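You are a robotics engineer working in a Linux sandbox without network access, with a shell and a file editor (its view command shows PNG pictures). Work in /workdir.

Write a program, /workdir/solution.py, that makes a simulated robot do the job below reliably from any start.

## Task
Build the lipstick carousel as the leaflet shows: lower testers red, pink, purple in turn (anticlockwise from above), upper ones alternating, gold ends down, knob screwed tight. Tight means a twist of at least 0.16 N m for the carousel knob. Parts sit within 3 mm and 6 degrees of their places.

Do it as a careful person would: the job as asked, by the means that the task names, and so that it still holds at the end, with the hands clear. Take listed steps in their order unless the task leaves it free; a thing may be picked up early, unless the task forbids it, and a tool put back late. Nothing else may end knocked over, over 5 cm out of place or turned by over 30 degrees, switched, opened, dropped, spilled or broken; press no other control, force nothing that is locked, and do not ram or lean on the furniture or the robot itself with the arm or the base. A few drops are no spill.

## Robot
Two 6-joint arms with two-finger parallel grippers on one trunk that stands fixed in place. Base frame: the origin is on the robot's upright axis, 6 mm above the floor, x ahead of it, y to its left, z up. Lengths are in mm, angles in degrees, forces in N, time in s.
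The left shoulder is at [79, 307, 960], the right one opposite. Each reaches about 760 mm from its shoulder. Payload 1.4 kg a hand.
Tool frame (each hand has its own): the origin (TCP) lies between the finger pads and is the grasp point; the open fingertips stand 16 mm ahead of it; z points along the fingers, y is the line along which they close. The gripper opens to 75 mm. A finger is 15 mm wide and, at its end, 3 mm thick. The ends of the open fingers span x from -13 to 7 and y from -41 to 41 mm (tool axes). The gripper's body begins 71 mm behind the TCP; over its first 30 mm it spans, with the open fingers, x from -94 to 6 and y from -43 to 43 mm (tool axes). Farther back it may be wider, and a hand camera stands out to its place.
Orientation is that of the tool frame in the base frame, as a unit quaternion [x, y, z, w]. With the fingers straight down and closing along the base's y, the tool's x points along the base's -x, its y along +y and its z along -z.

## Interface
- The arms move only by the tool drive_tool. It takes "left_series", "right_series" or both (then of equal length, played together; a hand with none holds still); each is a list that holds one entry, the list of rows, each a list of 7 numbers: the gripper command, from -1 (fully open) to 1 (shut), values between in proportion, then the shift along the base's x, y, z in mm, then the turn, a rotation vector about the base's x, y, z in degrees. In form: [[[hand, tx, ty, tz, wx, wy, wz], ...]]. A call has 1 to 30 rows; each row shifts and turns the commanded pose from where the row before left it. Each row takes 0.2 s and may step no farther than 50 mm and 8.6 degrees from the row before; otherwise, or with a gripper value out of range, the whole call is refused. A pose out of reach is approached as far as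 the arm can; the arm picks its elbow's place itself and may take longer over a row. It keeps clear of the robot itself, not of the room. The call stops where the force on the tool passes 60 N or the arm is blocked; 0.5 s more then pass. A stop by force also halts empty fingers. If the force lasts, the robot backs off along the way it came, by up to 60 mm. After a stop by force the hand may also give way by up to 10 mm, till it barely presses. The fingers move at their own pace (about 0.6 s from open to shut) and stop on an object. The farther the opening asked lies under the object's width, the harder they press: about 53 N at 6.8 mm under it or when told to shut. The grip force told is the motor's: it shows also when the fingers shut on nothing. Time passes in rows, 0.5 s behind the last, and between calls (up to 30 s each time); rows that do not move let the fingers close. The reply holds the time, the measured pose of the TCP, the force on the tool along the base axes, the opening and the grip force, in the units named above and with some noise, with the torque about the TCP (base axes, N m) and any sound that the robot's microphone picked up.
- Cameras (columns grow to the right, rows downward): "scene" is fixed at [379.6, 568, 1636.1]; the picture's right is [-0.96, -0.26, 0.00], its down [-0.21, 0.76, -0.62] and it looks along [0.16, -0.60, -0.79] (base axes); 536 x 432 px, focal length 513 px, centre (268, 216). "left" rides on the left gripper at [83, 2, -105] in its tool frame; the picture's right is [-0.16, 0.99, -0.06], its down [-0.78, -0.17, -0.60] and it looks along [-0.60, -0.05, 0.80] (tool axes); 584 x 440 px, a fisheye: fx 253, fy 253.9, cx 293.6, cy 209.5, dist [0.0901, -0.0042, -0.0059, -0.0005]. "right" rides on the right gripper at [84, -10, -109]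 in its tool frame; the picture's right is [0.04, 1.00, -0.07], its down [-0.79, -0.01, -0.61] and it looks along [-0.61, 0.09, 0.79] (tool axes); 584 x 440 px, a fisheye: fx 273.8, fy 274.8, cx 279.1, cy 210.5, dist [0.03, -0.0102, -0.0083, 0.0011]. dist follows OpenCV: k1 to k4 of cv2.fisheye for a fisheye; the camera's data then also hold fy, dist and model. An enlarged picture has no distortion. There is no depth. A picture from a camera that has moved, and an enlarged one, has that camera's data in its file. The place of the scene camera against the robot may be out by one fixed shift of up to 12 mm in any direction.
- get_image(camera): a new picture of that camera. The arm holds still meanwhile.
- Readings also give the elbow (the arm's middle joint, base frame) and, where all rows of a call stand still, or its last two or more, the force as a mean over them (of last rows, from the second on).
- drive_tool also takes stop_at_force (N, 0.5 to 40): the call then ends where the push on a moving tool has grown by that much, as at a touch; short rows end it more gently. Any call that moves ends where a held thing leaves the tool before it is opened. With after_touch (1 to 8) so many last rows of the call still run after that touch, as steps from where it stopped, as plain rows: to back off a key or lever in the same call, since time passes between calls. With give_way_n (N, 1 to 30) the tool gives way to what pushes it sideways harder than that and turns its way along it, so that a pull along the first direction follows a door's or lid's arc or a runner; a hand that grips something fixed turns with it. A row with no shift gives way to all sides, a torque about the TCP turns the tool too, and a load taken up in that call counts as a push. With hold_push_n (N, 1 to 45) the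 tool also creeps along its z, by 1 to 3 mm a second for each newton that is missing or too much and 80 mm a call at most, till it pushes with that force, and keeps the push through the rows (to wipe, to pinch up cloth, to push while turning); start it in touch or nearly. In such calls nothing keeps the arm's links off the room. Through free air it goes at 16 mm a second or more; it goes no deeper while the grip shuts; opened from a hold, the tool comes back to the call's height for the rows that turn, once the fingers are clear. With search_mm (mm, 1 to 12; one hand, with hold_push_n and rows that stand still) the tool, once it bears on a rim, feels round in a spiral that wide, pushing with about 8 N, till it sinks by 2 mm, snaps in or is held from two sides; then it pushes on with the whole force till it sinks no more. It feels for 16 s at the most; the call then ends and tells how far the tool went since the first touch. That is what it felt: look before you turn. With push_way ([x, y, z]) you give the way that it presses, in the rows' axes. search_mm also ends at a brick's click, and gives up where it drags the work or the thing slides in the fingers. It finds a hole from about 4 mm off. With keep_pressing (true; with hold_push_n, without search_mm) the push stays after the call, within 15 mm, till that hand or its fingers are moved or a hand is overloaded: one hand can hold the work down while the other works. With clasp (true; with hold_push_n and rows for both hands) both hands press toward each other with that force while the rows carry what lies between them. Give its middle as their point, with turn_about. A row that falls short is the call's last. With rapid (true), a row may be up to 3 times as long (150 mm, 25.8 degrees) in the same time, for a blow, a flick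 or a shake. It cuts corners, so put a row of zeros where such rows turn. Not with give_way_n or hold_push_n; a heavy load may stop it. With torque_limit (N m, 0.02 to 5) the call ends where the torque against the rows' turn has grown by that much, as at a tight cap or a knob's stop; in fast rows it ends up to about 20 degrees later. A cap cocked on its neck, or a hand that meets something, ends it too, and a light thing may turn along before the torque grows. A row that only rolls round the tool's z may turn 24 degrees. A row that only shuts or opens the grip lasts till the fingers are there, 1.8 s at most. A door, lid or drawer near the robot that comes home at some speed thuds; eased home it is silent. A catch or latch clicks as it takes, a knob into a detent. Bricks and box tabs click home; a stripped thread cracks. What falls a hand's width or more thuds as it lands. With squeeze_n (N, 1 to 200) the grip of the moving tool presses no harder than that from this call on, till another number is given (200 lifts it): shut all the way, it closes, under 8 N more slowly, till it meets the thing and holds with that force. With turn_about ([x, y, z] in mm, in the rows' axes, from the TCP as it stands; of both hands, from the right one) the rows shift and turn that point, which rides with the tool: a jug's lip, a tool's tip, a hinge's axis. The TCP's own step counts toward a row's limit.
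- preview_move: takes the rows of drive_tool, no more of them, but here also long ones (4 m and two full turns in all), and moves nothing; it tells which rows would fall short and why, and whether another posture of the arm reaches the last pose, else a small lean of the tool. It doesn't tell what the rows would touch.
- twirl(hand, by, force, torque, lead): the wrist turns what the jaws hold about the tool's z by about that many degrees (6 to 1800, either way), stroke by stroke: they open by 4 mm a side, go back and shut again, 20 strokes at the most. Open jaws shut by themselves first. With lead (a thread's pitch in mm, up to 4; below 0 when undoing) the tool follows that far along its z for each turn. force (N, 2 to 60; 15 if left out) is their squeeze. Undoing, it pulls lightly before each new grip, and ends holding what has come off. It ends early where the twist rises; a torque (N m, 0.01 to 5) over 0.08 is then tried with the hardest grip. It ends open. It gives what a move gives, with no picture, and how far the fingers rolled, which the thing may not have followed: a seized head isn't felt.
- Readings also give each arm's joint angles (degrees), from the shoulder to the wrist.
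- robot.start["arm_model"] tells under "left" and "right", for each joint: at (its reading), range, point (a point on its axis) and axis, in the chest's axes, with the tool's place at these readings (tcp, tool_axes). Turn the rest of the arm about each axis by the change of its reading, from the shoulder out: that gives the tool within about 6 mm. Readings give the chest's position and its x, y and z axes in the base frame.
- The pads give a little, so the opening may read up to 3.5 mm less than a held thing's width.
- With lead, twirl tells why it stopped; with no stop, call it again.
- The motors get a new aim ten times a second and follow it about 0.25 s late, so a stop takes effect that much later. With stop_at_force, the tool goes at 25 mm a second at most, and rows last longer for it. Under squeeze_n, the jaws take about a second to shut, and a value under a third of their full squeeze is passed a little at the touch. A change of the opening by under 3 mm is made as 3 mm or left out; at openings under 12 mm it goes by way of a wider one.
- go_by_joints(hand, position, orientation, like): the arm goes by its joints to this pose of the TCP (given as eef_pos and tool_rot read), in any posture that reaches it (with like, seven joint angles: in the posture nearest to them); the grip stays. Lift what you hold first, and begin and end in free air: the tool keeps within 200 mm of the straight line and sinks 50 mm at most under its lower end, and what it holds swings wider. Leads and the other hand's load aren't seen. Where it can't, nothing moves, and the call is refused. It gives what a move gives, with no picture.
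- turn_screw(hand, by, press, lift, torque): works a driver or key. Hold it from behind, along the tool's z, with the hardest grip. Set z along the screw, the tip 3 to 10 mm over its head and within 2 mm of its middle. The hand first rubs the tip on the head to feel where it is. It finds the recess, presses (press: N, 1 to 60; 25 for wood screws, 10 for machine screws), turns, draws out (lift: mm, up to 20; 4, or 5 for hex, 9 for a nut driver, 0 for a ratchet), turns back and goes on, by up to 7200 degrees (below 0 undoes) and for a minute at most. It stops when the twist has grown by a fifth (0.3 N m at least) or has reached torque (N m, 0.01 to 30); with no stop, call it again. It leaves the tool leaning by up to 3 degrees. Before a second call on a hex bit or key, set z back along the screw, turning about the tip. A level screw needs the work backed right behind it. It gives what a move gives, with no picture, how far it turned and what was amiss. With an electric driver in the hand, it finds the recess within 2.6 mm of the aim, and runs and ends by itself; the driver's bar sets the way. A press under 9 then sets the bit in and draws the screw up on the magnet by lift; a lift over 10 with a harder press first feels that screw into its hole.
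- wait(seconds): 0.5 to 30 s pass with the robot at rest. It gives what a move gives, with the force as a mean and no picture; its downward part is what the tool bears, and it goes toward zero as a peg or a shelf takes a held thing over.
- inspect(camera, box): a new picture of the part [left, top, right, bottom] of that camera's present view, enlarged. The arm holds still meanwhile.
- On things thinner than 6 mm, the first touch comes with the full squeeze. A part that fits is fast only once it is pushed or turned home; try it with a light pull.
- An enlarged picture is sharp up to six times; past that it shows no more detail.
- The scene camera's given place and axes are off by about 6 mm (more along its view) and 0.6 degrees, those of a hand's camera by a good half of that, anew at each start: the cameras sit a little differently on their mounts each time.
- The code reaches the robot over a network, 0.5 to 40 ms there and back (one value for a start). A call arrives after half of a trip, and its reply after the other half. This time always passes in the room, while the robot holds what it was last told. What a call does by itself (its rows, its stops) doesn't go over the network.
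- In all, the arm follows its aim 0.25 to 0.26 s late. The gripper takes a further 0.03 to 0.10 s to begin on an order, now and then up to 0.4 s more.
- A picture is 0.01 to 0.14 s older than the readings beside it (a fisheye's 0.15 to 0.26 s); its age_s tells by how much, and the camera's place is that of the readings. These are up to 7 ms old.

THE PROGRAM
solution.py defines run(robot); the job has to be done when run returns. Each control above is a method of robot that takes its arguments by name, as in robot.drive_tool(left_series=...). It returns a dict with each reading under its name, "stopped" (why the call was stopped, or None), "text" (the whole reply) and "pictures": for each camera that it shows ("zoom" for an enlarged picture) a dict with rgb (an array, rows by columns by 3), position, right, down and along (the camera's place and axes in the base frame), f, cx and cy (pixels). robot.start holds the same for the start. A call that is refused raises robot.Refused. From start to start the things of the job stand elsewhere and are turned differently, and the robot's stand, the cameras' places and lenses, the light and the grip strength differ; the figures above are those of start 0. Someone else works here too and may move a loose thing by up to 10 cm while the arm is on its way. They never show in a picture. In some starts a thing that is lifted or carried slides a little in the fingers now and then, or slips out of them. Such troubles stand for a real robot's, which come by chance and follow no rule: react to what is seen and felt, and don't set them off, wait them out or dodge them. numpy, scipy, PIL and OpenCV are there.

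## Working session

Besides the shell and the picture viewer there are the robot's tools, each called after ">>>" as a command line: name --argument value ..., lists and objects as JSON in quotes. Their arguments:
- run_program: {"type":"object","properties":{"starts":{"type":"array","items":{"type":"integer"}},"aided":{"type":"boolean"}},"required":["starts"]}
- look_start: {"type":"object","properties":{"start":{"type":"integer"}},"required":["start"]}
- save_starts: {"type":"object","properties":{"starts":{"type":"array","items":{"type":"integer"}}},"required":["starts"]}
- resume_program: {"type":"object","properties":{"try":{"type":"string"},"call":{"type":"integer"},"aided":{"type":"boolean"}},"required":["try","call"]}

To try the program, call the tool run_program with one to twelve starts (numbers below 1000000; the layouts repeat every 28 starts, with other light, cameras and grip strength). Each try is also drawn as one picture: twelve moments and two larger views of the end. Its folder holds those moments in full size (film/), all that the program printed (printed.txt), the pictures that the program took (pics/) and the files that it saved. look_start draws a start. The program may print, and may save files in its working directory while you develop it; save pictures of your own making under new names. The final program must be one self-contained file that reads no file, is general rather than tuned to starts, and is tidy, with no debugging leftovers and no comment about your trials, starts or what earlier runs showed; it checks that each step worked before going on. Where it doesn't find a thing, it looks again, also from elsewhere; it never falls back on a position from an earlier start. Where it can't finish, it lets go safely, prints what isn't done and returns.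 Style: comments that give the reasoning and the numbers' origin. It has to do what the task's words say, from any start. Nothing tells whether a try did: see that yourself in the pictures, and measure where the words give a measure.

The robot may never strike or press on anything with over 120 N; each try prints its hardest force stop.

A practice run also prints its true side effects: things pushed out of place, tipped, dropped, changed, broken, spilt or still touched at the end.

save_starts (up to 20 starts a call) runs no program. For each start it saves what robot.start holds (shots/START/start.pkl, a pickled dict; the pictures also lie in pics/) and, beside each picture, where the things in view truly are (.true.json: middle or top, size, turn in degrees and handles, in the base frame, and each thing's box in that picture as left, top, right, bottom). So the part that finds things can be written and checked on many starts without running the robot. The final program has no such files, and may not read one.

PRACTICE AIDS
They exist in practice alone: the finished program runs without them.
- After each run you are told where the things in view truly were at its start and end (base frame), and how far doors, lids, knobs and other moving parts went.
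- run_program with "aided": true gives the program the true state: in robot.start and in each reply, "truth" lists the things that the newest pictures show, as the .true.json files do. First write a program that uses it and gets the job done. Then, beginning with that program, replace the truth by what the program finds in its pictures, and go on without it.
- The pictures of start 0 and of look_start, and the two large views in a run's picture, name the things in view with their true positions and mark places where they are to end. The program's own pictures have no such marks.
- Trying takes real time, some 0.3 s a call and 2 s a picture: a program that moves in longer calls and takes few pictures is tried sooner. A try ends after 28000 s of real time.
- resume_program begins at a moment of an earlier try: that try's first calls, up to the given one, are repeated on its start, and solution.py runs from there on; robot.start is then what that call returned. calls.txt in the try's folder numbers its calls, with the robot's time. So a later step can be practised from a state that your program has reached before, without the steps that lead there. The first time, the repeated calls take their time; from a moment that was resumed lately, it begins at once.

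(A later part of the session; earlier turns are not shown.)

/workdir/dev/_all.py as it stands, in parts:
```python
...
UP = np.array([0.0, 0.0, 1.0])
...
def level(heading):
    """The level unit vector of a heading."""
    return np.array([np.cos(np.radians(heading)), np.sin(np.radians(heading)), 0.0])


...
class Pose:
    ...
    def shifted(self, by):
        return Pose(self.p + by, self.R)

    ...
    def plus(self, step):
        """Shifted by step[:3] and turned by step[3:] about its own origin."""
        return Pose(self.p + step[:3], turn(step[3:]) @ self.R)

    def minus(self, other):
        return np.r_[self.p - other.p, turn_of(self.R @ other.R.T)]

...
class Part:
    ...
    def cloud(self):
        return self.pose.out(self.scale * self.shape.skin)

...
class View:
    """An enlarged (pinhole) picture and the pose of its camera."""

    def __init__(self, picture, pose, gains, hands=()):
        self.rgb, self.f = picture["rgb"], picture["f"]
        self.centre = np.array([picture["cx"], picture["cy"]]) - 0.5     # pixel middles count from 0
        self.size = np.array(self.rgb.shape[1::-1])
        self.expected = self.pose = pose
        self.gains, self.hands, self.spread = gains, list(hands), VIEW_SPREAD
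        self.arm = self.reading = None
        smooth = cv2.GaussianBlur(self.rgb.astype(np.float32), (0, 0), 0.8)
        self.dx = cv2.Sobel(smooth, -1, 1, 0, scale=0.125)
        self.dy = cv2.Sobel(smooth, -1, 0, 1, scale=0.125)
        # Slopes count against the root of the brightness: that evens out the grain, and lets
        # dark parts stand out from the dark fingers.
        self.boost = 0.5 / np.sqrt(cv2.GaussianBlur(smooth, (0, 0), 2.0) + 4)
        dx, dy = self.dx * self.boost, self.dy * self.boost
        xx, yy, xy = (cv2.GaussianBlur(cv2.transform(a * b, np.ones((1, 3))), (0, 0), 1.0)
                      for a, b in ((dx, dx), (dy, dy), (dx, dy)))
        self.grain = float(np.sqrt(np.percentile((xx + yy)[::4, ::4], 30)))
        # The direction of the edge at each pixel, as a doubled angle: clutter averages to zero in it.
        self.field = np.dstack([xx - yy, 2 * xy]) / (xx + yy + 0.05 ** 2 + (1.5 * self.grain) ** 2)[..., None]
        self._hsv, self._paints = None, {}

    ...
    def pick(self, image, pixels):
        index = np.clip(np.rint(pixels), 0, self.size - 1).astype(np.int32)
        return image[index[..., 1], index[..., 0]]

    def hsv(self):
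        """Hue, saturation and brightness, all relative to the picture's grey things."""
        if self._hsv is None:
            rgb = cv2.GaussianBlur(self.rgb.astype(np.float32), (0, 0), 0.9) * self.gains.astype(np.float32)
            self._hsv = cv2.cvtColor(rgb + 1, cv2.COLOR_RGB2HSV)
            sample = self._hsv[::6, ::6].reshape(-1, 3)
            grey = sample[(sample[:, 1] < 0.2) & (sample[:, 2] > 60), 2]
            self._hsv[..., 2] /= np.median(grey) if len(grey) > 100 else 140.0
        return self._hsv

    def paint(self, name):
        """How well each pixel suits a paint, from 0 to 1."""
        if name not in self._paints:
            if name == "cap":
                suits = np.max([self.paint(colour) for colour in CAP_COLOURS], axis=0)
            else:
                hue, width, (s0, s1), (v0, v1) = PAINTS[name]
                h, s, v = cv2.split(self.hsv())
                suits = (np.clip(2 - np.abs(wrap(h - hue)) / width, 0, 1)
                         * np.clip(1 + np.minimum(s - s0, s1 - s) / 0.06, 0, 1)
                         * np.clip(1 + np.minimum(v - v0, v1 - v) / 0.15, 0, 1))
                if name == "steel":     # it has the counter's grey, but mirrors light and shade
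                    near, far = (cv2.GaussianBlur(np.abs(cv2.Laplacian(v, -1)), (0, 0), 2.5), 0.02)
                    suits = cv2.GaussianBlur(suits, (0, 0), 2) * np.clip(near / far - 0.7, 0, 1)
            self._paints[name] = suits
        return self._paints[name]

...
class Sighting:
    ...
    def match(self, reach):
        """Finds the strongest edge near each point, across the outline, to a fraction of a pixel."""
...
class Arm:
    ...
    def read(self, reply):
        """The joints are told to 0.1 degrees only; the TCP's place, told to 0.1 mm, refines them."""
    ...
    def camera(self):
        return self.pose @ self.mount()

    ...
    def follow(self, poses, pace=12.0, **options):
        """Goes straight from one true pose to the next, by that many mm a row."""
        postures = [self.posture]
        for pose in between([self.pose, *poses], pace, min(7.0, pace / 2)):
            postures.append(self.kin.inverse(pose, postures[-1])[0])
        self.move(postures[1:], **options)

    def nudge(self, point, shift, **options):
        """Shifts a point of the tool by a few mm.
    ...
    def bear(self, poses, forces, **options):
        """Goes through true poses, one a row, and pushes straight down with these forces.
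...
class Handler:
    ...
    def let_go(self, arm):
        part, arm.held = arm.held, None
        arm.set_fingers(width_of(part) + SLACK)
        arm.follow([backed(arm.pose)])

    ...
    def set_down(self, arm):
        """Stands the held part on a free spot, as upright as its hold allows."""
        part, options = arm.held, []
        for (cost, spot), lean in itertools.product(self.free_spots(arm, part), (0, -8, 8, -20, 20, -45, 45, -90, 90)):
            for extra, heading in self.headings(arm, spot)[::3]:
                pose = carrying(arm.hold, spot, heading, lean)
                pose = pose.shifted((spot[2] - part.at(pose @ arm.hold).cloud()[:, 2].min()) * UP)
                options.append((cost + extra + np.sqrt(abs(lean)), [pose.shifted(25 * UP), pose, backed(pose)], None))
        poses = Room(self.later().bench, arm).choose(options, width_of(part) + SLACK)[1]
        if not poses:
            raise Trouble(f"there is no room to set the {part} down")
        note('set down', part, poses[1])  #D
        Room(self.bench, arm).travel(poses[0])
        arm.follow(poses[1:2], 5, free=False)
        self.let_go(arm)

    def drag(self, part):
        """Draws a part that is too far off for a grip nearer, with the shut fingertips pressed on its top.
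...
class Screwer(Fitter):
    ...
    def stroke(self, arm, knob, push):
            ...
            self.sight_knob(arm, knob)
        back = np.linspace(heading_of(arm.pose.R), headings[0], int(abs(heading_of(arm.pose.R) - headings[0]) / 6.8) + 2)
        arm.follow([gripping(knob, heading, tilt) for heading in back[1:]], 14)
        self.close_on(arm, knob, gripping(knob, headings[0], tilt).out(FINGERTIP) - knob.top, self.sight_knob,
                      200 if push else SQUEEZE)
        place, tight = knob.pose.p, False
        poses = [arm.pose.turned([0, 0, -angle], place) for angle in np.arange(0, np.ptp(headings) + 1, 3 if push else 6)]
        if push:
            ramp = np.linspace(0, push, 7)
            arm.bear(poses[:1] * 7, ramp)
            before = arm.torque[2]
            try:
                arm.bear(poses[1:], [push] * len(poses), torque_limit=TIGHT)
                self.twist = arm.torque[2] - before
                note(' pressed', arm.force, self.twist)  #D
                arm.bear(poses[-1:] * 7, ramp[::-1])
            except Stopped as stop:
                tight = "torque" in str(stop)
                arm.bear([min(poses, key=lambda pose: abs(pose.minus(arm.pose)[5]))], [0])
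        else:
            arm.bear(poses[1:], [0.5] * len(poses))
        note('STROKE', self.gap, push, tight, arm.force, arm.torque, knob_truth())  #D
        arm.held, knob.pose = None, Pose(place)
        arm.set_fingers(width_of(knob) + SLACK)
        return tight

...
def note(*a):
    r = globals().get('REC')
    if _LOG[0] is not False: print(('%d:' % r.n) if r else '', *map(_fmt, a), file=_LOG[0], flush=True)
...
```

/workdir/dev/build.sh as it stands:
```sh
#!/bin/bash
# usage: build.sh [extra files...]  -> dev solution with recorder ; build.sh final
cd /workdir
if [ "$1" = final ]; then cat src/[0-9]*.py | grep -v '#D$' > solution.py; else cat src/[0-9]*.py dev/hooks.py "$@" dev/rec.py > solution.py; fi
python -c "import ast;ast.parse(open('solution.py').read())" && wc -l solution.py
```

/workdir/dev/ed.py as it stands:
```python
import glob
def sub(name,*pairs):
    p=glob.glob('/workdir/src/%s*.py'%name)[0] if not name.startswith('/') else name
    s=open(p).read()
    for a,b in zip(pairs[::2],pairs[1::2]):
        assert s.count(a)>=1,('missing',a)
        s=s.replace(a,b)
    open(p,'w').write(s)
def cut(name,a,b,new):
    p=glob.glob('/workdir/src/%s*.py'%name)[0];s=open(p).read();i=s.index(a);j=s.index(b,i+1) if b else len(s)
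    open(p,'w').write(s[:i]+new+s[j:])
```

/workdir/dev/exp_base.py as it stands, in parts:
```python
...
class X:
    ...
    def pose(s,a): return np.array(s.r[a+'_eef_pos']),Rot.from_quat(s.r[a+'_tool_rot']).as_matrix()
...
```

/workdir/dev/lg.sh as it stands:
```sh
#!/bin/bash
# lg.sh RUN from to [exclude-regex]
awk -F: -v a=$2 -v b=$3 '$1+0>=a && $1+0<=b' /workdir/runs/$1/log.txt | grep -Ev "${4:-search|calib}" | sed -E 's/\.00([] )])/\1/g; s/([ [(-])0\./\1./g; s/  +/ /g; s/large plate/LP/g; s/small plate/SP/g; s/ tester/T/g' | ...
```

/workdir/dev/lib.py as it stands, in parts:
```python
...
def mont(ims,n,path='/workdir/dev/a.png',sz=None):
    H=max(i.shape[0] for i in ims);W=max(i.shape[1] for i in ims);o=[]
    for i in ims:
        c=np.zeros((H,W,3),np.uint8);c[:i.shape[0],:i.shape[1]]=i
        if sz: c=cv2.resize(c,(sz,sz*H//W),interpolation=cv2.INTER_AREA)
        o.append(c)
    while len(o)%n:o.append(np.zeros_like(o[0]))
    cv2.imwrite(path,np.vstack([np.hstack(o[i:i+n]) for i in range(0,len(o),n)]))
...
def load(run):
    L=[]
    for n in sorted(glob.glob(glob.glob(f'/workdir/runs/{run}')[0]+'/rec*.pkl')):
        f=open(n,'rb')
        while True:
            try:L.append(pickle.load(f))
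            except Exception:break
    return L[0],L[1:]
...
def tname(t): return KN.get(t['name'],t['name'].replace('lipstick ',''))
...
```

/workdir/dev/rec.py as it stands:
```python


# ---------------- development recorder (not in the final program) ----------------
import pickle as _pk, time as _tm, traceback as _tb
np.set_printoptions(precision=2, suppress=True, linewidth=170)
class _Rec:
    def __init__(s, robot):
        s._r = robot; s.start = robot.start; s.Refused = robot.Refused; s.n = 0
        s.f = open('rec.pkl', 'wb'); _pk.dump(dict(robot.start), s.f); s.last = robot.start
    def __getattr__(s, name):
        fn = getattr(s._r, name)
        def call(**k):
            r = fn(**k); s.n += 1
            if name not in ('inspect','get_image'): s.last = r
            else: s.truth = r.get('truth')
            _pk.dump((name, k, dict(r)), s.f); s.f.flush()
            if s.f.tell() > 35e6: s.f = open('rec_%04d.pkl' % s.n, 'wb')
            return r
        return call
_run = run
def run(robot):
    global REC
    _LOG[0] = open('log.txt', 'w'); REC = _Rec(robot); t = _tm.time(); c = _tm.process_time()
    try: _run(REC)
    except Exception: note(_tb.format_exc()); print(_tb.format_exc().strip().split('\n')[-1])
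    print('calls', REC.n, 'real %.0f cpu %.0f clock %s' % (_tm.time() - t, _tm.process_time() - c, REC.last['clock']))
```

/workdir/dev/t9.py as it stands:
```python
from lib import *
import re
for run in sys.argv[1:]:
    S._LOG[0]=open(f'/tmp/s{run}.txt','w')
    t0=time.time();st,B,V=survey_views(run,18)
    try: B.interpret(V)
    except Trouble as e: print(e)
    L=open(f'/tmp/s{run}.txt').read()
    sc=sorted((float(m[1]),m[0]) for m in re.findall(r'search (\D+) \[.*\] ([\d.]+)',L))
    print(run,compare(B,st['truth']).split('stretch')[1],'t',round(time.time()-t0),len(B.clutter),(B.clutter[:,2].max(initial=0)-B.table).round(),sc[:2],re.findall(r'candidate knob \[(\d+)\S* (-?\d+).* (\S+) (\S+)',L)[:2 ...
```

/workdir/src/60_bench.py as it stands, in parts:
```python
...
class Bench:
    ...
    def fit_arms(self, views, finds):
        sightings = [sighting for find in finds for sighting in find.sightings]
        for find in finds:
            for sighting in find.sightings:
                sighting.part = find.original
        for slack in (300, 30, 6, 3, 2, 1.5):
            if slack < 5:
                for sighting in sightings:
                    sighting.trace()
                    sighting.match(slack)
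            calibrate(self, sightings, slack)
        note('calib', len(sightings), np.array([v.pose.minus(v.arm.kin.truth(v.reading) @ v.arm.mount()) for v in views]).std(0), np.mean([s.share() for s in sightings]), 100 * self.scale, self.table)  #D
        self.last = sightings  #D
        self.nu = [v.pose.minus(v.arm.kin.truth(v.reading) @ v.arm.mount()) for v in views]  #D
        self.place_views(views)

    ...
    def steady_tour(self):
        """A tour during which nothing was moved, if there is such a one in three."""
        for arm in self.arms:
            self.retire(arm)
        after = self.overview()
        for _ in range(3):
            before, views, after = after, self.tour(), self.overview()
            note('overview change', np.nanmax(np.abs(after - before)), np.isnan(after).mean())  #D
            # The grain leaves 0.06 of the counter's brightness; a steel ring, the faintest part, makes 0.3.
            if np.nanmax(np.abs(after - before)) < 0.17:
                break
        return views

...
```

```bash
cd /workdir && rm -f runs/024_*/ck_*.pkl runs/022_*/ck_*.pkl; df -h /workdir | tail -1; du -sh /tmp 2>/dev/null; cd dev; python - <<'P'
from lib import *
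st,L=load('024_start58')
for i in (717,720,721,722,723,725,727):
    T=L[i-1][2]['truth'];print(i,[(tname(t)[:5],t['centre'],t['yaw'],t['tilt']) for t in T if 'tester' not in t['name']])
print(L[724][1]);print(L[724][2]['text'][250:])
mont([np.ascontiguousarray((255*(L[i-1][2]['pictures']['zoom']['rgb'][::-1,::-1,::-1]/255)**.7).astype(np.uint8)) for i in (717,724,726)],3)
P
```

```text
/dev/vda        252G  3.9G   78G   5% /
40M	/tmp
717 [('foot', [503.0, 19.0, 848.0], -93.0, 0), ('ring', [503.0, 19.0, 856.0], -73.0, 0), ('ring', [503.0, 19.0, 768.0], 73.0, 0), ('large', [503.0, 19.0, 789.0], 107.0, 0), ('space', [503.0, 19.0, 828.0], -73.0, 0), ('small', [503.0, 18.0, 877.0], 125.0, 0), ('drum', [503.0, 19.0, 915.0], -53.0, 0)]
720 [('foot', [503.0, 20.0, 848.0], -94.0, 0), ('ring', [504.0, 19.0, 856.0], -74.0, 0), ('ring', [503.0, 20.0, 768.0], 72.0, 0), ('large', [504.0, 19.0, 789.0], 106.0, 0), ('space', [504.0, 19.0, 828.0], -74.0, 0), ('small', [503.0, 19.0, 877.0], 123.0, 0), ('drum', [504.0, 19.0, 915.0], -54.0, 0)]
721 [('foot', [503.0, 20.0, 848.0], -94.0, 0), ('ring', [504.0, 19.0, 856.0], -74.0, 0), ('ring', [503.0, 20.0, 768.0], 72.0, 0), ('large', [504.0, 19.0, 789.0], 106.0, 0), ('space', [504.0, 19.0, 828.0], -74.0, 0), ('small', [503.0, 19.0, 877.0], 124.0, 0), ('drum', [504.0, 19.0, 915.0], -54.0, 0)]
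722 [('foot', [503.0, 20.0, 848.0], -94.0, 0), ('ring', [504.0, 19.0, 856.0], -74.0, 0), ('ring', [503.0, 20.0, 768.0], 72.0, 0), ('large', [504.0, 19.0, 789.0], 106.0, 0), ('space', [504.0, 19.0, 828.0], -74.0, 0), ('small', [503.0, 19.0, 877.0], 124.0, 0), ('drum', [504.0, 19.0, 915.0], -54.0, 0)]
723 [('foot', [503.0, 20.0, 848.0], -94.0, 0), ('ring', [504.0, 19.0, 856.0], -74.0, 0), ('ring', [503.0, 20.0, 768.0], 72.0, 0), ('large', [504.0, 19.0, 789.0], 106.0, 0), ('space', [504.0, 19.0, 828.0], -74.0, 0), ('small', [503.0, 19.0, 877.0], 124.0, 0), ('drum', [503.0, 20.0, 915.0], -22.0, 0)]
725 [('foot', [502.0, 21.0, 848.0], -95.0, 0), ('ring', [502.0, 20.0, 856.0], -75.0, 0), ('ring', [502.0, 20.0, 768.0], 57.0, 0), ('large', [502.0, 21.0, 789.0], 102.0, 0), ('space', [502.0, 20.0, 828.0], -76.0, 0), ('small', [502.0, 20.0, 877.0], 123.0, 0), ('drum', [502.0, 21.0, 915.0], -29.0, 1)]
727 [('foot', [502.0, 21.0, 848.0], -95.0, 0), ('ring', [502.0, 20.0, 856.0], -75.0, 0), ('ring', [502.0, 20.0, 768.0], 57.0, 0), ('large', [502.0, 21.0, 789.0], 102.0, 0), ('space', [502.0, 20.0, 828.0], -76.0, 0), ('small', [502.0, 20.0, 877.0], 123.0, 0), ('drum', [502.0, 20.0, 915.0], -33.0, 0)]
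{'right_series': [[[-0.10580277704152108, -2.9231, 2.6227, 3.3276, 0.0364, -0.7382, 0.421], [-0.10580277704152108, 0.5493, 0.6246, 2.3575, 0.2834, -0.3642, 0.074], [-0.10580277704152108, 0.5371, 0.6174, 2.3663, 0.2829, -0.3645, 0.0745], [-0.10580277704152108, 0.5247, 0.6101, 2.375, 0.2824, -0.3648, 0.0751], [-0.10580277704152108, 0.5123, 0.6028, 2.3835, 0.2819, -0.3651, 0.0756], [-0.10580277704152108, 0.0, 0.0, 0.0, 0.0, -0.0, 0.0]]]}
6, -3.4]
left_elbow: [84.1, 301.0, 1224.0]
right_eef_pos: [490.8, 19.3, 966.1]
right_tool_rot: [-0.512, 0.731, 0.228, 0.39]
right_ft_force: [0.5, 0.0, -0.5]
right_torque: [0.03, -0.04, -0.03]
right_opening: 41.9
right_grasp_force: 0.0
right_joint angles: [30.2, 26.9, 0.0, 87.4, 17.6, 62.4, -27.4]
right_elbow: [180.9, -230.1, 1195.1]
right joints allow a turn about the tool's z of: [150.0, -90.0]
chest position: [0.1, 0.2, 959.9]
chest axes: [[1.0, 0.0, 0.0], [0.0, 1.0, 0.0], [0.0, 0.0, 1.0]]
heard: thud, thud, thud, thud
```

View /workdir/dev/a.png

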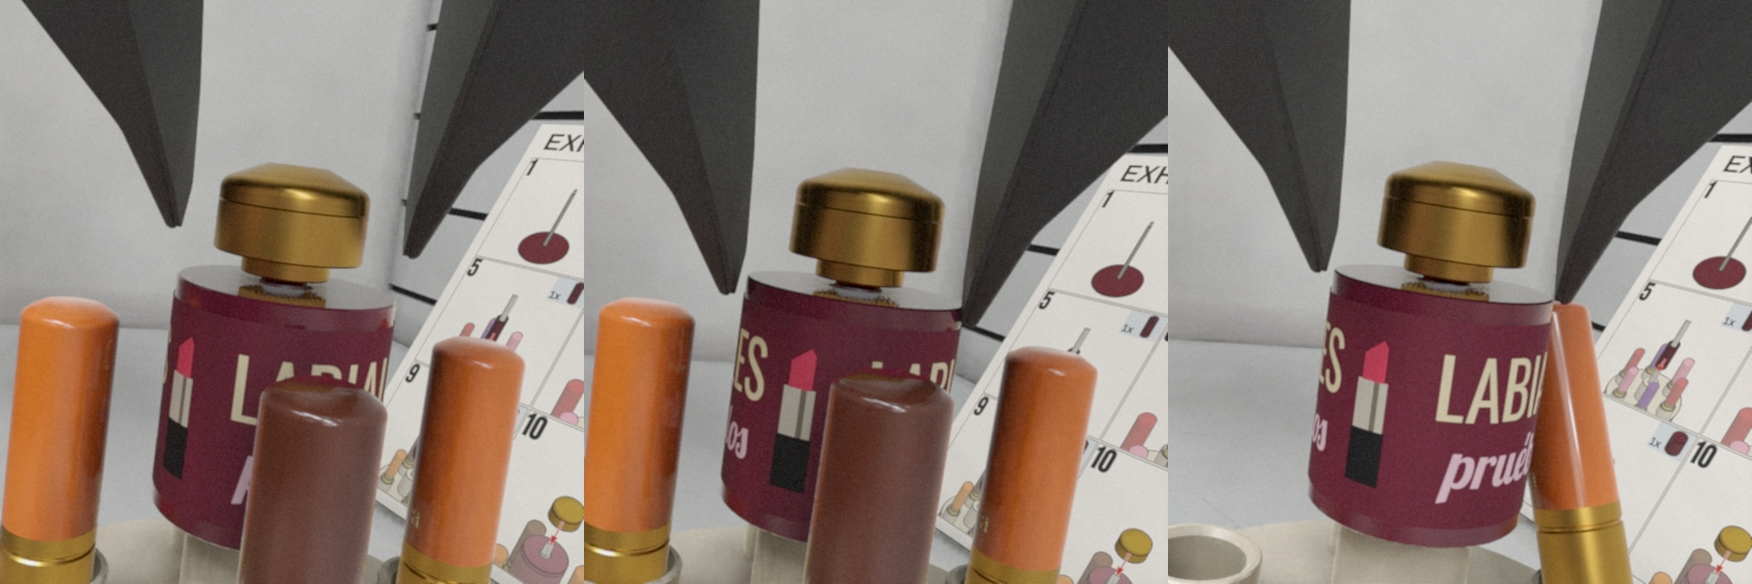

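```bash
cd /workdir && W=170 dev/lg.sh 024_start61 570 581; W=170 dev/lg.sh 024_start61 42 56 'search|calib|cand|shade|plan'; W=170 dev/lg.sh 024_start72 86 95 'search|calib|cand|shade|plan'; grep -E "again|stack" runs/024_start72/log.txt; cd dev; python - <<'P'
from lib import *
R='/workdir/runs/024_start'
mont([cv2.imread(glob.glob(R+n)[0]) for n in ('61/d_0526*','61/d_0576*','61/d_0580*','72/d_0094*')],4,sz=480)
P
```

```text
570: move left 18 <[486.2 98.2 970.2] h-64.9 t41.8> miss [.07 -.11 .03 -.14 -.11 .06] F [-2.60 .40 0] op 74.80
571: move right 20 <[ 486.5 -265.7 968.8] h65.0 t41.7> miss [-.04 -.13 -.30 .36 -.28 .11] F [-.40 1 -.70] op 74.80
573: find SP .81 .78 .89 .82
573: find SP .81 .77 .99 .84
573: meas ((SP [-.96 .85 -.01 .10 .02 .54])) (.76 .77) [.75 2.62 -.43 .01 .09 .19]
573: plate suits [5.74 1.94 5.44 1.94]
573: plan knob [771.19 -297.99 735.45] -20 None None
573: plan knob [771.19 -297.99 735.45] -20 None None
573: drag knob 5.45 (right <[ 765.4 -296. 770. ] h90.2 t0.0> [-55 -.15 0])
575: move right 19 <[ 765.2 -297.4 788.6] h89.8 t0.1> miss [.10 -.38 .75 -.70 -.07 -.16] F [-1.30 .80 .80] op .00
576: find knob .89 .97 1 .94
576: meas ((knob [1.60 -3.68 .25 .08 -.13 0])) (.97) [-0 0 -0 -0 0 0]
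577: move right 4 <[ 767.2 -298.3 770.2] h90.3 t-.2> miss [-.15 -.13 .21 -.02 -.19 .01] F [-1.90 -.10 0] op .00
578: move right 16 <[ 702.7 -302.2 751.1] h90.4 t-.2> miss [.21 -.26 -.04 .41 .01 .41] F [.50 .70 .50] op .00
579: move right 7 <[ 710.1 -301.9 786.3] h90.0 t0.1> miss [.19 -.17 -.28 -.01 .11 -.01] F [-.70 -1.20 .10] op .00
580: find knob .35 .33 .68 .41
580: TROUBLE the knob is not seen where it should be
42: overview change .03 .10
42: CHECKPOINT 57.00
42: drag ring 4.14 (left <[712.5 -26.5 755.7] h-83.0 t39.7> [-71.43 36.01 0])
43: move right 20 <[ 485.3 -264.7 968.5] h64.9 t41.5> miss [-.18 .06 -.54 .39 -.55 -.21] F [-1.10 -.20 -.30] op 75.00
46: move left 31 <[713.7 -26.8 777.9] h-82.4 t40.3> miss [.05 .03 .15 .25 .09 -.18] F [1.80 .20 .10] op .00
47: find ring .86 .93 .50 .78
47: meas ((ring [1.12 1.83 1.06 -.10 -.02 0])) (.93) [-0 -0 -0 0 0 -0]
47: TRUTH ring (722 -33 740) tilt 0 yaw -85 est-true [-.26 1.87 1.58] lean .10
48: move left 5 <[713.9 -24. 758.5] h-82.9 t39.7> miss [.04 .49 -.85 .61 -.04 .12] F [.70 -.40 .20] op .00
49: move left 23 <[640.9 11.4 753.7] h-83.2 t39.6> miss [.12 .48 .29 2.22 .04 .27] F [.50 -.70 .90] op .00
50: move left 4 <[642.3 12.4 776.4] h-83.2 t39.4> miss [.19 .05 .05 -.35 .08 .05] F [.50 -.70 -.20] op .00
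51: find ring .90 .96 .50 .81
51: meas ((ring [1.43 .41 -1.93 .09 .10 0])) (.96) [-0 -0 0 -0 -0 -0]
51: TRUTH ring (652 3 740) tilt 0 yaw -84 est-true [-.26 2.28 -.35] lean .13
53: move left 15 <[615.8 24. 782.2] h-26.6 t50.0> miss [.07 .02 .31 -.29 .09 .26] F [0 .10 -.10] op 49.30
54: find ring .86 .92 .50 .78
54: meas ((ring [-1.98 -1.33 -.45 .02 .06 -0])) (.93) [0 0 0 -0 -0 0]
54: TRUTH ring (652 3 740) tilt 0 yaw -84 est-true [-2.24 .95 -.80] lean .06
55: move left 5 <[643.2 6.9 753. ] h-26.2 t49.9> miss [-.07 .28 -.14 -.25 -.26 -.16] F [2.50 -1.10 -.50] op 49.30
56: find ring .79 .87 .50 .74
56: meas ((ring [.58 .34 1.28 -0 -.01 -0])) (.87) [-0 -0 -0 0 0 -0]
56: TRUTH ring (652 3 740) tilt 0 yaw -84 est-true [-1.67 1.29 .48] lean .02
56: grip miss [.89 .76 -.29]
86: move right 4 <[734.7 -35.6 771.8] h30.4 t66.2> miss [-.02 -.14 .34 -.58 -.20 0] F [-1.50 .20 1] op 59.20
87: find drum .89 .75 .61 .79
87: meas ((drum [.97 .16 .03 .13 .13 0])) (.73) [-0 -0 -0 -0 -0 0]
87: TRUTH drum (747 -30 755) tilt 0 yaw -143 est-true [-1.92 .55 -4.86] lean .18
87: grip miss [1.52 -.06 .76]
88: gripped 43.60 44.98
89: move right 6 <[733. -35.9 798.2] h30.6 t67.0> miss [-.01 .27 -1.86 1 .06 .03] F [.90 -.10 -.20] op 43.60
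89: set down drum <[ 645. -224.2 787.9] h-40.2 t47.5>
90: move right 22 <[ 645.7 -219.8 818.4] h-39.6 t47.9> miss [-.52 .06 .95 -.74 -.44 .48] F [1.40 1 -.70] op 43.60
91: move right 7 <[ 644.5 -222.8 791.2] h-40.1 t48.0> miss [-.27 .52 -.49 .22 -.51 .09] F [-.40 -.50 -.60] op 43.60
93: move right 4 <[ 620.5 -201.3 823.9] h-40.0 t48.3> miss [-.20 -.05 .49 -.16 -.52 .30] F [1.40 -.30 .30] op 58.40
94: find drum .31 .31 .59 .37
94: TROUBLE the drum is not seen where it should be
94: CHECKPOINT 154.80
95: move left 16 <[ 340.1 309. 1032.5] h-.3 t10.6> miss [-.07 .38 .18 -.01 .29 .19] F [-.10 -.60 .50] op 75.20
137: stack 0.82 [0.14 -1.14 0.86 0.00 0.00 0.00]
137: again drum 0.85 [635.40 -210.68 730.43]
```

View /workdir/dev/a.png

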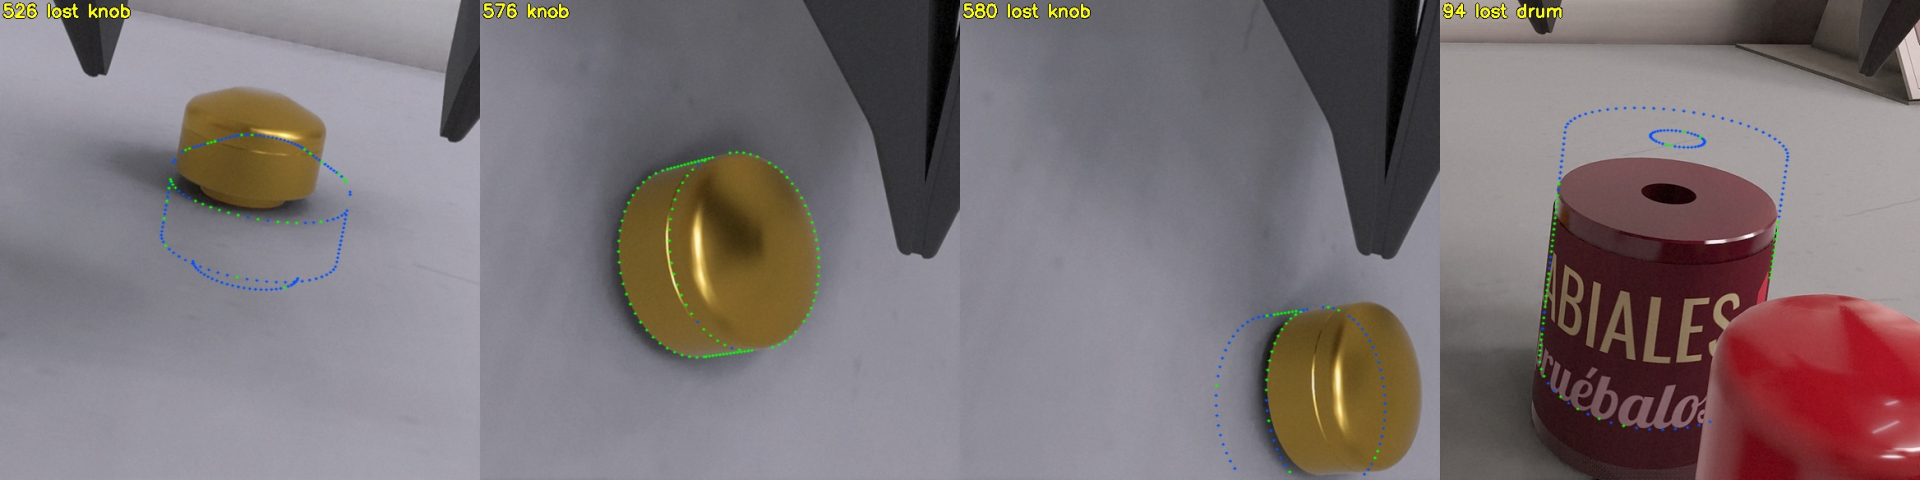

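```bash
cd /workdir && n=$(grep TROUBLE runs/024_start58/log.txt | cut -d: -f1); W=150 dev/lg.sh 024_start58 $((n-16)) $((n+14)) 'find|meas|TRUTH foot'; cat > dev/st.py <<'P'
# per-run statistics: st.py RUNGLOB
import sys,glob,re
for d in sorted(glob.glob('/workdir/runs/'+sys.argv[1])):
    o=[];e=g=0;cur='';lo=[]
    for l in open(d+'/log.txt'):
        if ' enter ' in l:e+=1
        if 'grip miss' in l:g+=1
        m=re.match(r'(\d+):    find (.*) [-\d.]+ [-\d.]+ [-\d.]+ ([-\d.]+)',l)
        if m and float(m[3])<.55:lo.append('%s@%s'%(m[2].split()[0][:3],m[1]))
        if ': put ' in l:cur=l.split()[2][:3]
        if 'TROUBLE' in l:o.append('!%s'%l.split(':')[0])
        if 'CHECKPOINT' in l and (e or g):o.append('%s %d/%d'%(cur,g,e));e=g=0
    print(d[-11:],' '.join(o),'| weak',len(lo),' '.join(lo[:int((sys.argv+['6'])[2])]))
P
python dev/st.py '024*'
```

```text
49: gripped 30.20 30.95
50: move left 6 <[603.2 354.3 790.7] h5.4 t49.5> miss [.05 -.17 .15 -.62 .09 -.02] F [.50 .10 -.70] op 30.20
50: put ring (-32.19 9 5)
51: move left 24 <[498.9 25.3 976.4] h-32.0 t49.6> miss [.07 -.26 .29 -.49 -.18 .01] F [.30 1.30 .50] op 30.20
53: TRUTH ring (503 20 966) tilt 1 yaw -148 est-true [1.56 1.57 -2.22] lean 1.02
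53: enter [.09 -1.83 -12.93] lean 1.02
54: move left 2 <[497.6 24.3 966.3] h-32.2 t50.2> miss [-.03 -.12 .24 -.44 -.09 .16] F [.20 0 -.70] op 30.20
56: TRUTH ring (502 19 956) tilt 0 yaw -148 est-true [1.08 1.61 -2.16] lean .19
56: enter [.60 -.13 -2.54] lean .19
57: move left 3 <[498.3 24. 958.7] h-32.2 t49.6> miss [.02 -.04 -.25 .46 -.05 0] F [.40 -.40 1.10] op 30.20
59: TRUTH ring (503 19 948) tilt 0 yaw -148 est-true [.51 1.53 -1.94] lean 1.09
59: enter [-.18 -.03 4.56] lean 1.09
60: move left 2 <[498. 23.9 952.5] h-32.3 t48.9> miss [.10 -.15 -.08 .15 .09 0] F [-.90 0 -.30] op 30.20
62: TRUTH ring (503 19 942) tilt 1 yaw -148 est-true [-.03 1.56 -2.26] lean 2.12
62: enter [.19 -.04 10.25] lean 2.12
63: move left 3 <[499.3 23.4 948.8] h-32.2 t48.8> miss [-.01 .45 -.03 .44 -.11 -.10] F [-.20 .20 .10] op 30.20
64: move left 2 <[499. 23.2 948.8] h-32.2 t48.7> miss [.02 .46 .03 .31 0 0] F [-1.20 .90 -.50] op 30.20
65: move left 2 <[499.2 23.5 948.5] h-32.2 t48.8> miss [0 .45 -.05 .41 -.10 0] F [-.60 -.40 1.10] op 30.20
65: TROUBLE the ring sticks on the post
65: CHECKPOINT 114.00
66: move left 5 <[498.8 23.4 976. ] h-32.2 t48.9> miss [.03 .10 -.73 .80 -.03 .07] F [.20 -.60 -.50] op 30.20
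66: put ring (-8.27 9 5)
67: move left 10 <[496.5 21. 977.7] h-8.3 t50.8> miss [-.09 -.19 .32 -.32 -.07 -.08] F [.20 .70 0] op 30.20
69: TRUTH ring (502 19 968) tilt 3 yaw -124 est-true [.99 .74 -2.66] lean 3.60
69: enter [.79 .38 -14.43] lean 3.60
70: move left 3 <[496.9 21.3 966.1] h-8.6 t54.1> miss [.11 -.16 .29 -.27 .28 .35] F [.70 -.20 .50] op 30.20
72: TRUTH ring (503 19 956) tilt 0 yaw -124 est-true [1.10 1.20 -1.88] lean .39
72: enter [-.53 -.38 -3.06] lean .39
73: move left 3 <[496.3 21.3 957.8] h-8.7 t53.1> miss [-.02 -.23 .08 -.10 -.15 -0] F [-.10 -.10 -1.10] op 30.20
75: TRUTH ring (502 19 948) tilt 1 yaw -124 est-true [1.09 1.28 -2.33] lean 1.57
75: enter [.40 -.24 5.20] lean 1.57
76: move left 2 <[497.1 20.7 954.1] h-8.7 t53.0> miss [.02 .04 -.12 .41 -.08 0] F [.20 .30 0] op 30.20
78: TRUTH ring (503 18 945) tilt 1 yaw -124 est-true [.78 1.76 -2.96] lean 1.69
78: enter [-.48 .24 8.28] lean 1.69
79: move left 4 <[496.3 21.2 943.1] h-8.8 t51.8> miss [.02 0 -.17 .18 -.01 0] F [.80 -.20 -.70] op 30.20
024_start56 rin 3/3 lar 2/3 red 2/4 pur 1/6 pin 2/6 red 2/6 pur 2/5 pin 2/4 spa 1/5 rin 3/7 sma 1/5 bro 2/4 ora 1/3 bro 1/4 ora 1/3 dru 1/5 kno 1/3 | weak 1 rin@71
024_start58 !65 rin 1/4 rin 0/4 lar 1/6 red 2/3 pur 2/4 pin 3/5 red 2/3 pur 1/7 pin 2/7 spa 1/7 rin 4/4 sma 1/4 bro 1/3 ora 3/6 bro 1/5 ora 1/7 dru 1/4 kno 3/4 | weak 0 
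024_start61 rin 1/6 lar 3/3 red 2/3 pur 1/4 pin 3/3 red 3/3 pur 1/4 pin 2/5 spa 1/3 rin 1/3 sma 1/5 bro 2/4 ora 2/4 bro 1/3 ora 1/5 dru 4/4 !526 !580 | weak 2 kno@526 kno@580
024_start72 rin 3/5 !94 rin 3/0 lar 2/3 red 2/4 pur 1/5 pin 2/5 red 1/4 pur 1/5 pin 3/4 spa 1/4 rin 1/4 sma 1/4 bro 2/4 ora 2/3 bro 1/4 ora 2/4 dru 1/3 kno 1/2 | weak 1 dru@94
```

```bash
cd /workdir && python - <<'P'
import sys;sys.path.insert(0,'dev')
from ed import *
s=open('src/60_bench.py').read();s=''.join(l for l in s.splitlines(True) if 'self.last = sightings' not in l and 'self.nu = ' not in l);open('src/60_bench.py','w').write(s)
sub('30','''        self.boost = 0.5 / np.sqrt(cv2.GaussianBlur(smooth, (0, 0), 2.0) + 4)
''','''        self.boost = np.float16(0.5 / np.sqrt(cv2.GaussianBlur(smooth, (0, 0), 2.0) + 4))
''','''        self.field = np.dstack([xx - yy, 2 * xy]) / (xx + yy + 0.05 ** 2 + (1.5 * self.grain) ** 2)[..., None]
''','''        self.field = np.float16(np.dstack([xx - yy, 2 * xy]) / (xx + yy + 0.05 ** 2 + (1.5 * self.grain) ** 2)[..., None])
''','''        return image[index[..., 1], index[..., 0]]
''','''        return np.float32(image[index[..., 1], index[..., 0]])
''','''            self._hsv = cv2.cvtColor(rgb + 1, cv2.COLOR_RGB2HSV)
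            sample = self._hsv[::6, ::6].reshape(-1, 3)
            grey = sample[(sample[:, 1] < 0.2) & (sample[:, 2] > 60), 2]
            self._hsv[..., 2] /= np.median(grey) if len(grey) > 100 else 140.0
''','''            hsv = cv2.cvtColor(rgb + 1, cv2.COLOR_RGB2HSV)
            sample = hsv[::6, ::6].reshape(-1, 3)
            grey = sample[(sample[:, 1] < 0.2) & (sample[:, 2] > 60), 2]
            self._hsv = np.float16(hsv / np.float32([1, 1, np.median(grey) if len(grey) > 100 else 140]))
''','cv2.split(self.hsv())','cv2.split(np.float32(self.hsv()))','self._paints[name] = suits','self._paints[name] = np.float16(suits)',
'"""An enlarged (pinhole) picture and the pose of its camera."""','"""An enlarged (pinhole) picture and the pose of its camera.  Its maps are kept short, as a tour has 18 of them."""')
sub('85','''            ramp = np.linspace(0, push, 7)
            arm.bear(poses[:1] * 7, ramp)
            before = arm.torque[2]
''','''            ramp = np.linspace(0, push, 7)
            arm.bear(poses[:1] * 7, ramp)
            before, flex = arm.torque[2], arm.pose.minus(poses[0])
''','''                tight = "torque" in str(stop)
''','''                tight = "torque" in str(stop)
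                # The robot's new command is the pose that it read under the push, when the links were bent.
                arm.command = arm.command.plus(flex)
''')
sub('80','''        for _ in range(3):
            arm.nudge(part.pose.p, tip - 19 * UP - 0.5 * level(heading) - part.pose.p, free=False)
''','''        for depth in (19, 22, 26):
            arm.nudge(part.pose.p, tip - depth * UP - 0.5 * level(heading) - part.pose.p, free=False)
''','''        arm.follow(poses[1:2], 5, free=False)
        self.let_go(arm)
''','''        arm.follow(poses[1:2], 5, free=False)
        self.let_go(arm)
        part.pose = part.pose.shifted((self.bench.table - part.cloud()[:, 2].min()) * UP)
''')
sub('/workdir/dev/rec.py',"print('calls', REC.n, 'real %.0f cpu %.0f clock %s' % (_tm.time() - t, _tm.process_time() - c, REC.last['clock']))","import resource; print('real %.0f cpu %.0f MB %d' % (_tm.time() - t, _tm.process_time() - c, resource.getrusage(0).ru_maxrss / 1000))",
"            else: s.truth = r.get('truth')","            else: s.truth = r.get('truth')\n            if 'heard' in r['text']: note('HEARD', r['text'].split('heard')[1][:60].strip(), {k: v for k, v in r.items() if 'hear' in k or 'sound' in k})")
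P
dev/build.sh; cd dev; timeout 300 /usr/bin/time -v python t9.py 008_start28 2>&1 | grep -E "shift|Maximum res|Error|rror" | cut -c1-250
```

```text
2405 solution.py
```

```bash
cd /workdir/dev; cat t9.py; timeout 300 python t9.py 008_start28 2>&1 | tail -5 | cut -c1-300
```

```text
from lib import *
import re
for run in sys.argv[1:]:
    S._LOG[0]=open(f'/tmp/s{run}.txt','w')
    t0=time.time();st,B,V=survey_views(run,18)
    try: B.interpret(V)
    except Trouble as e: print(e)
    L=open(f'/tmp/s{run}.txt').read()
    sc=sorted((float(m[1]),m[0]) for m in re.findall(r'search (\D+) \[.*\] ([\d.]+)',L))
    print(run,compare(B,st['truth']).split('stretch')[1],'t',round(time.time()-t0),len(B.clutter),(B.clutter[:,2].max(initial=0)-B.table).round(),sc[:2],re.findall(r'candidate knob \[(\d+)\S* (-?\d+).* (\S+) (\S+)',L)[:2])
008_start28  1.0003 res [0.34 0.5  0.28] MISS [] t 23 94 21.0 [(0.64, 'ring'), (0.64, 'ring')] [('646', '-284', '0.89', '0.89')]
```

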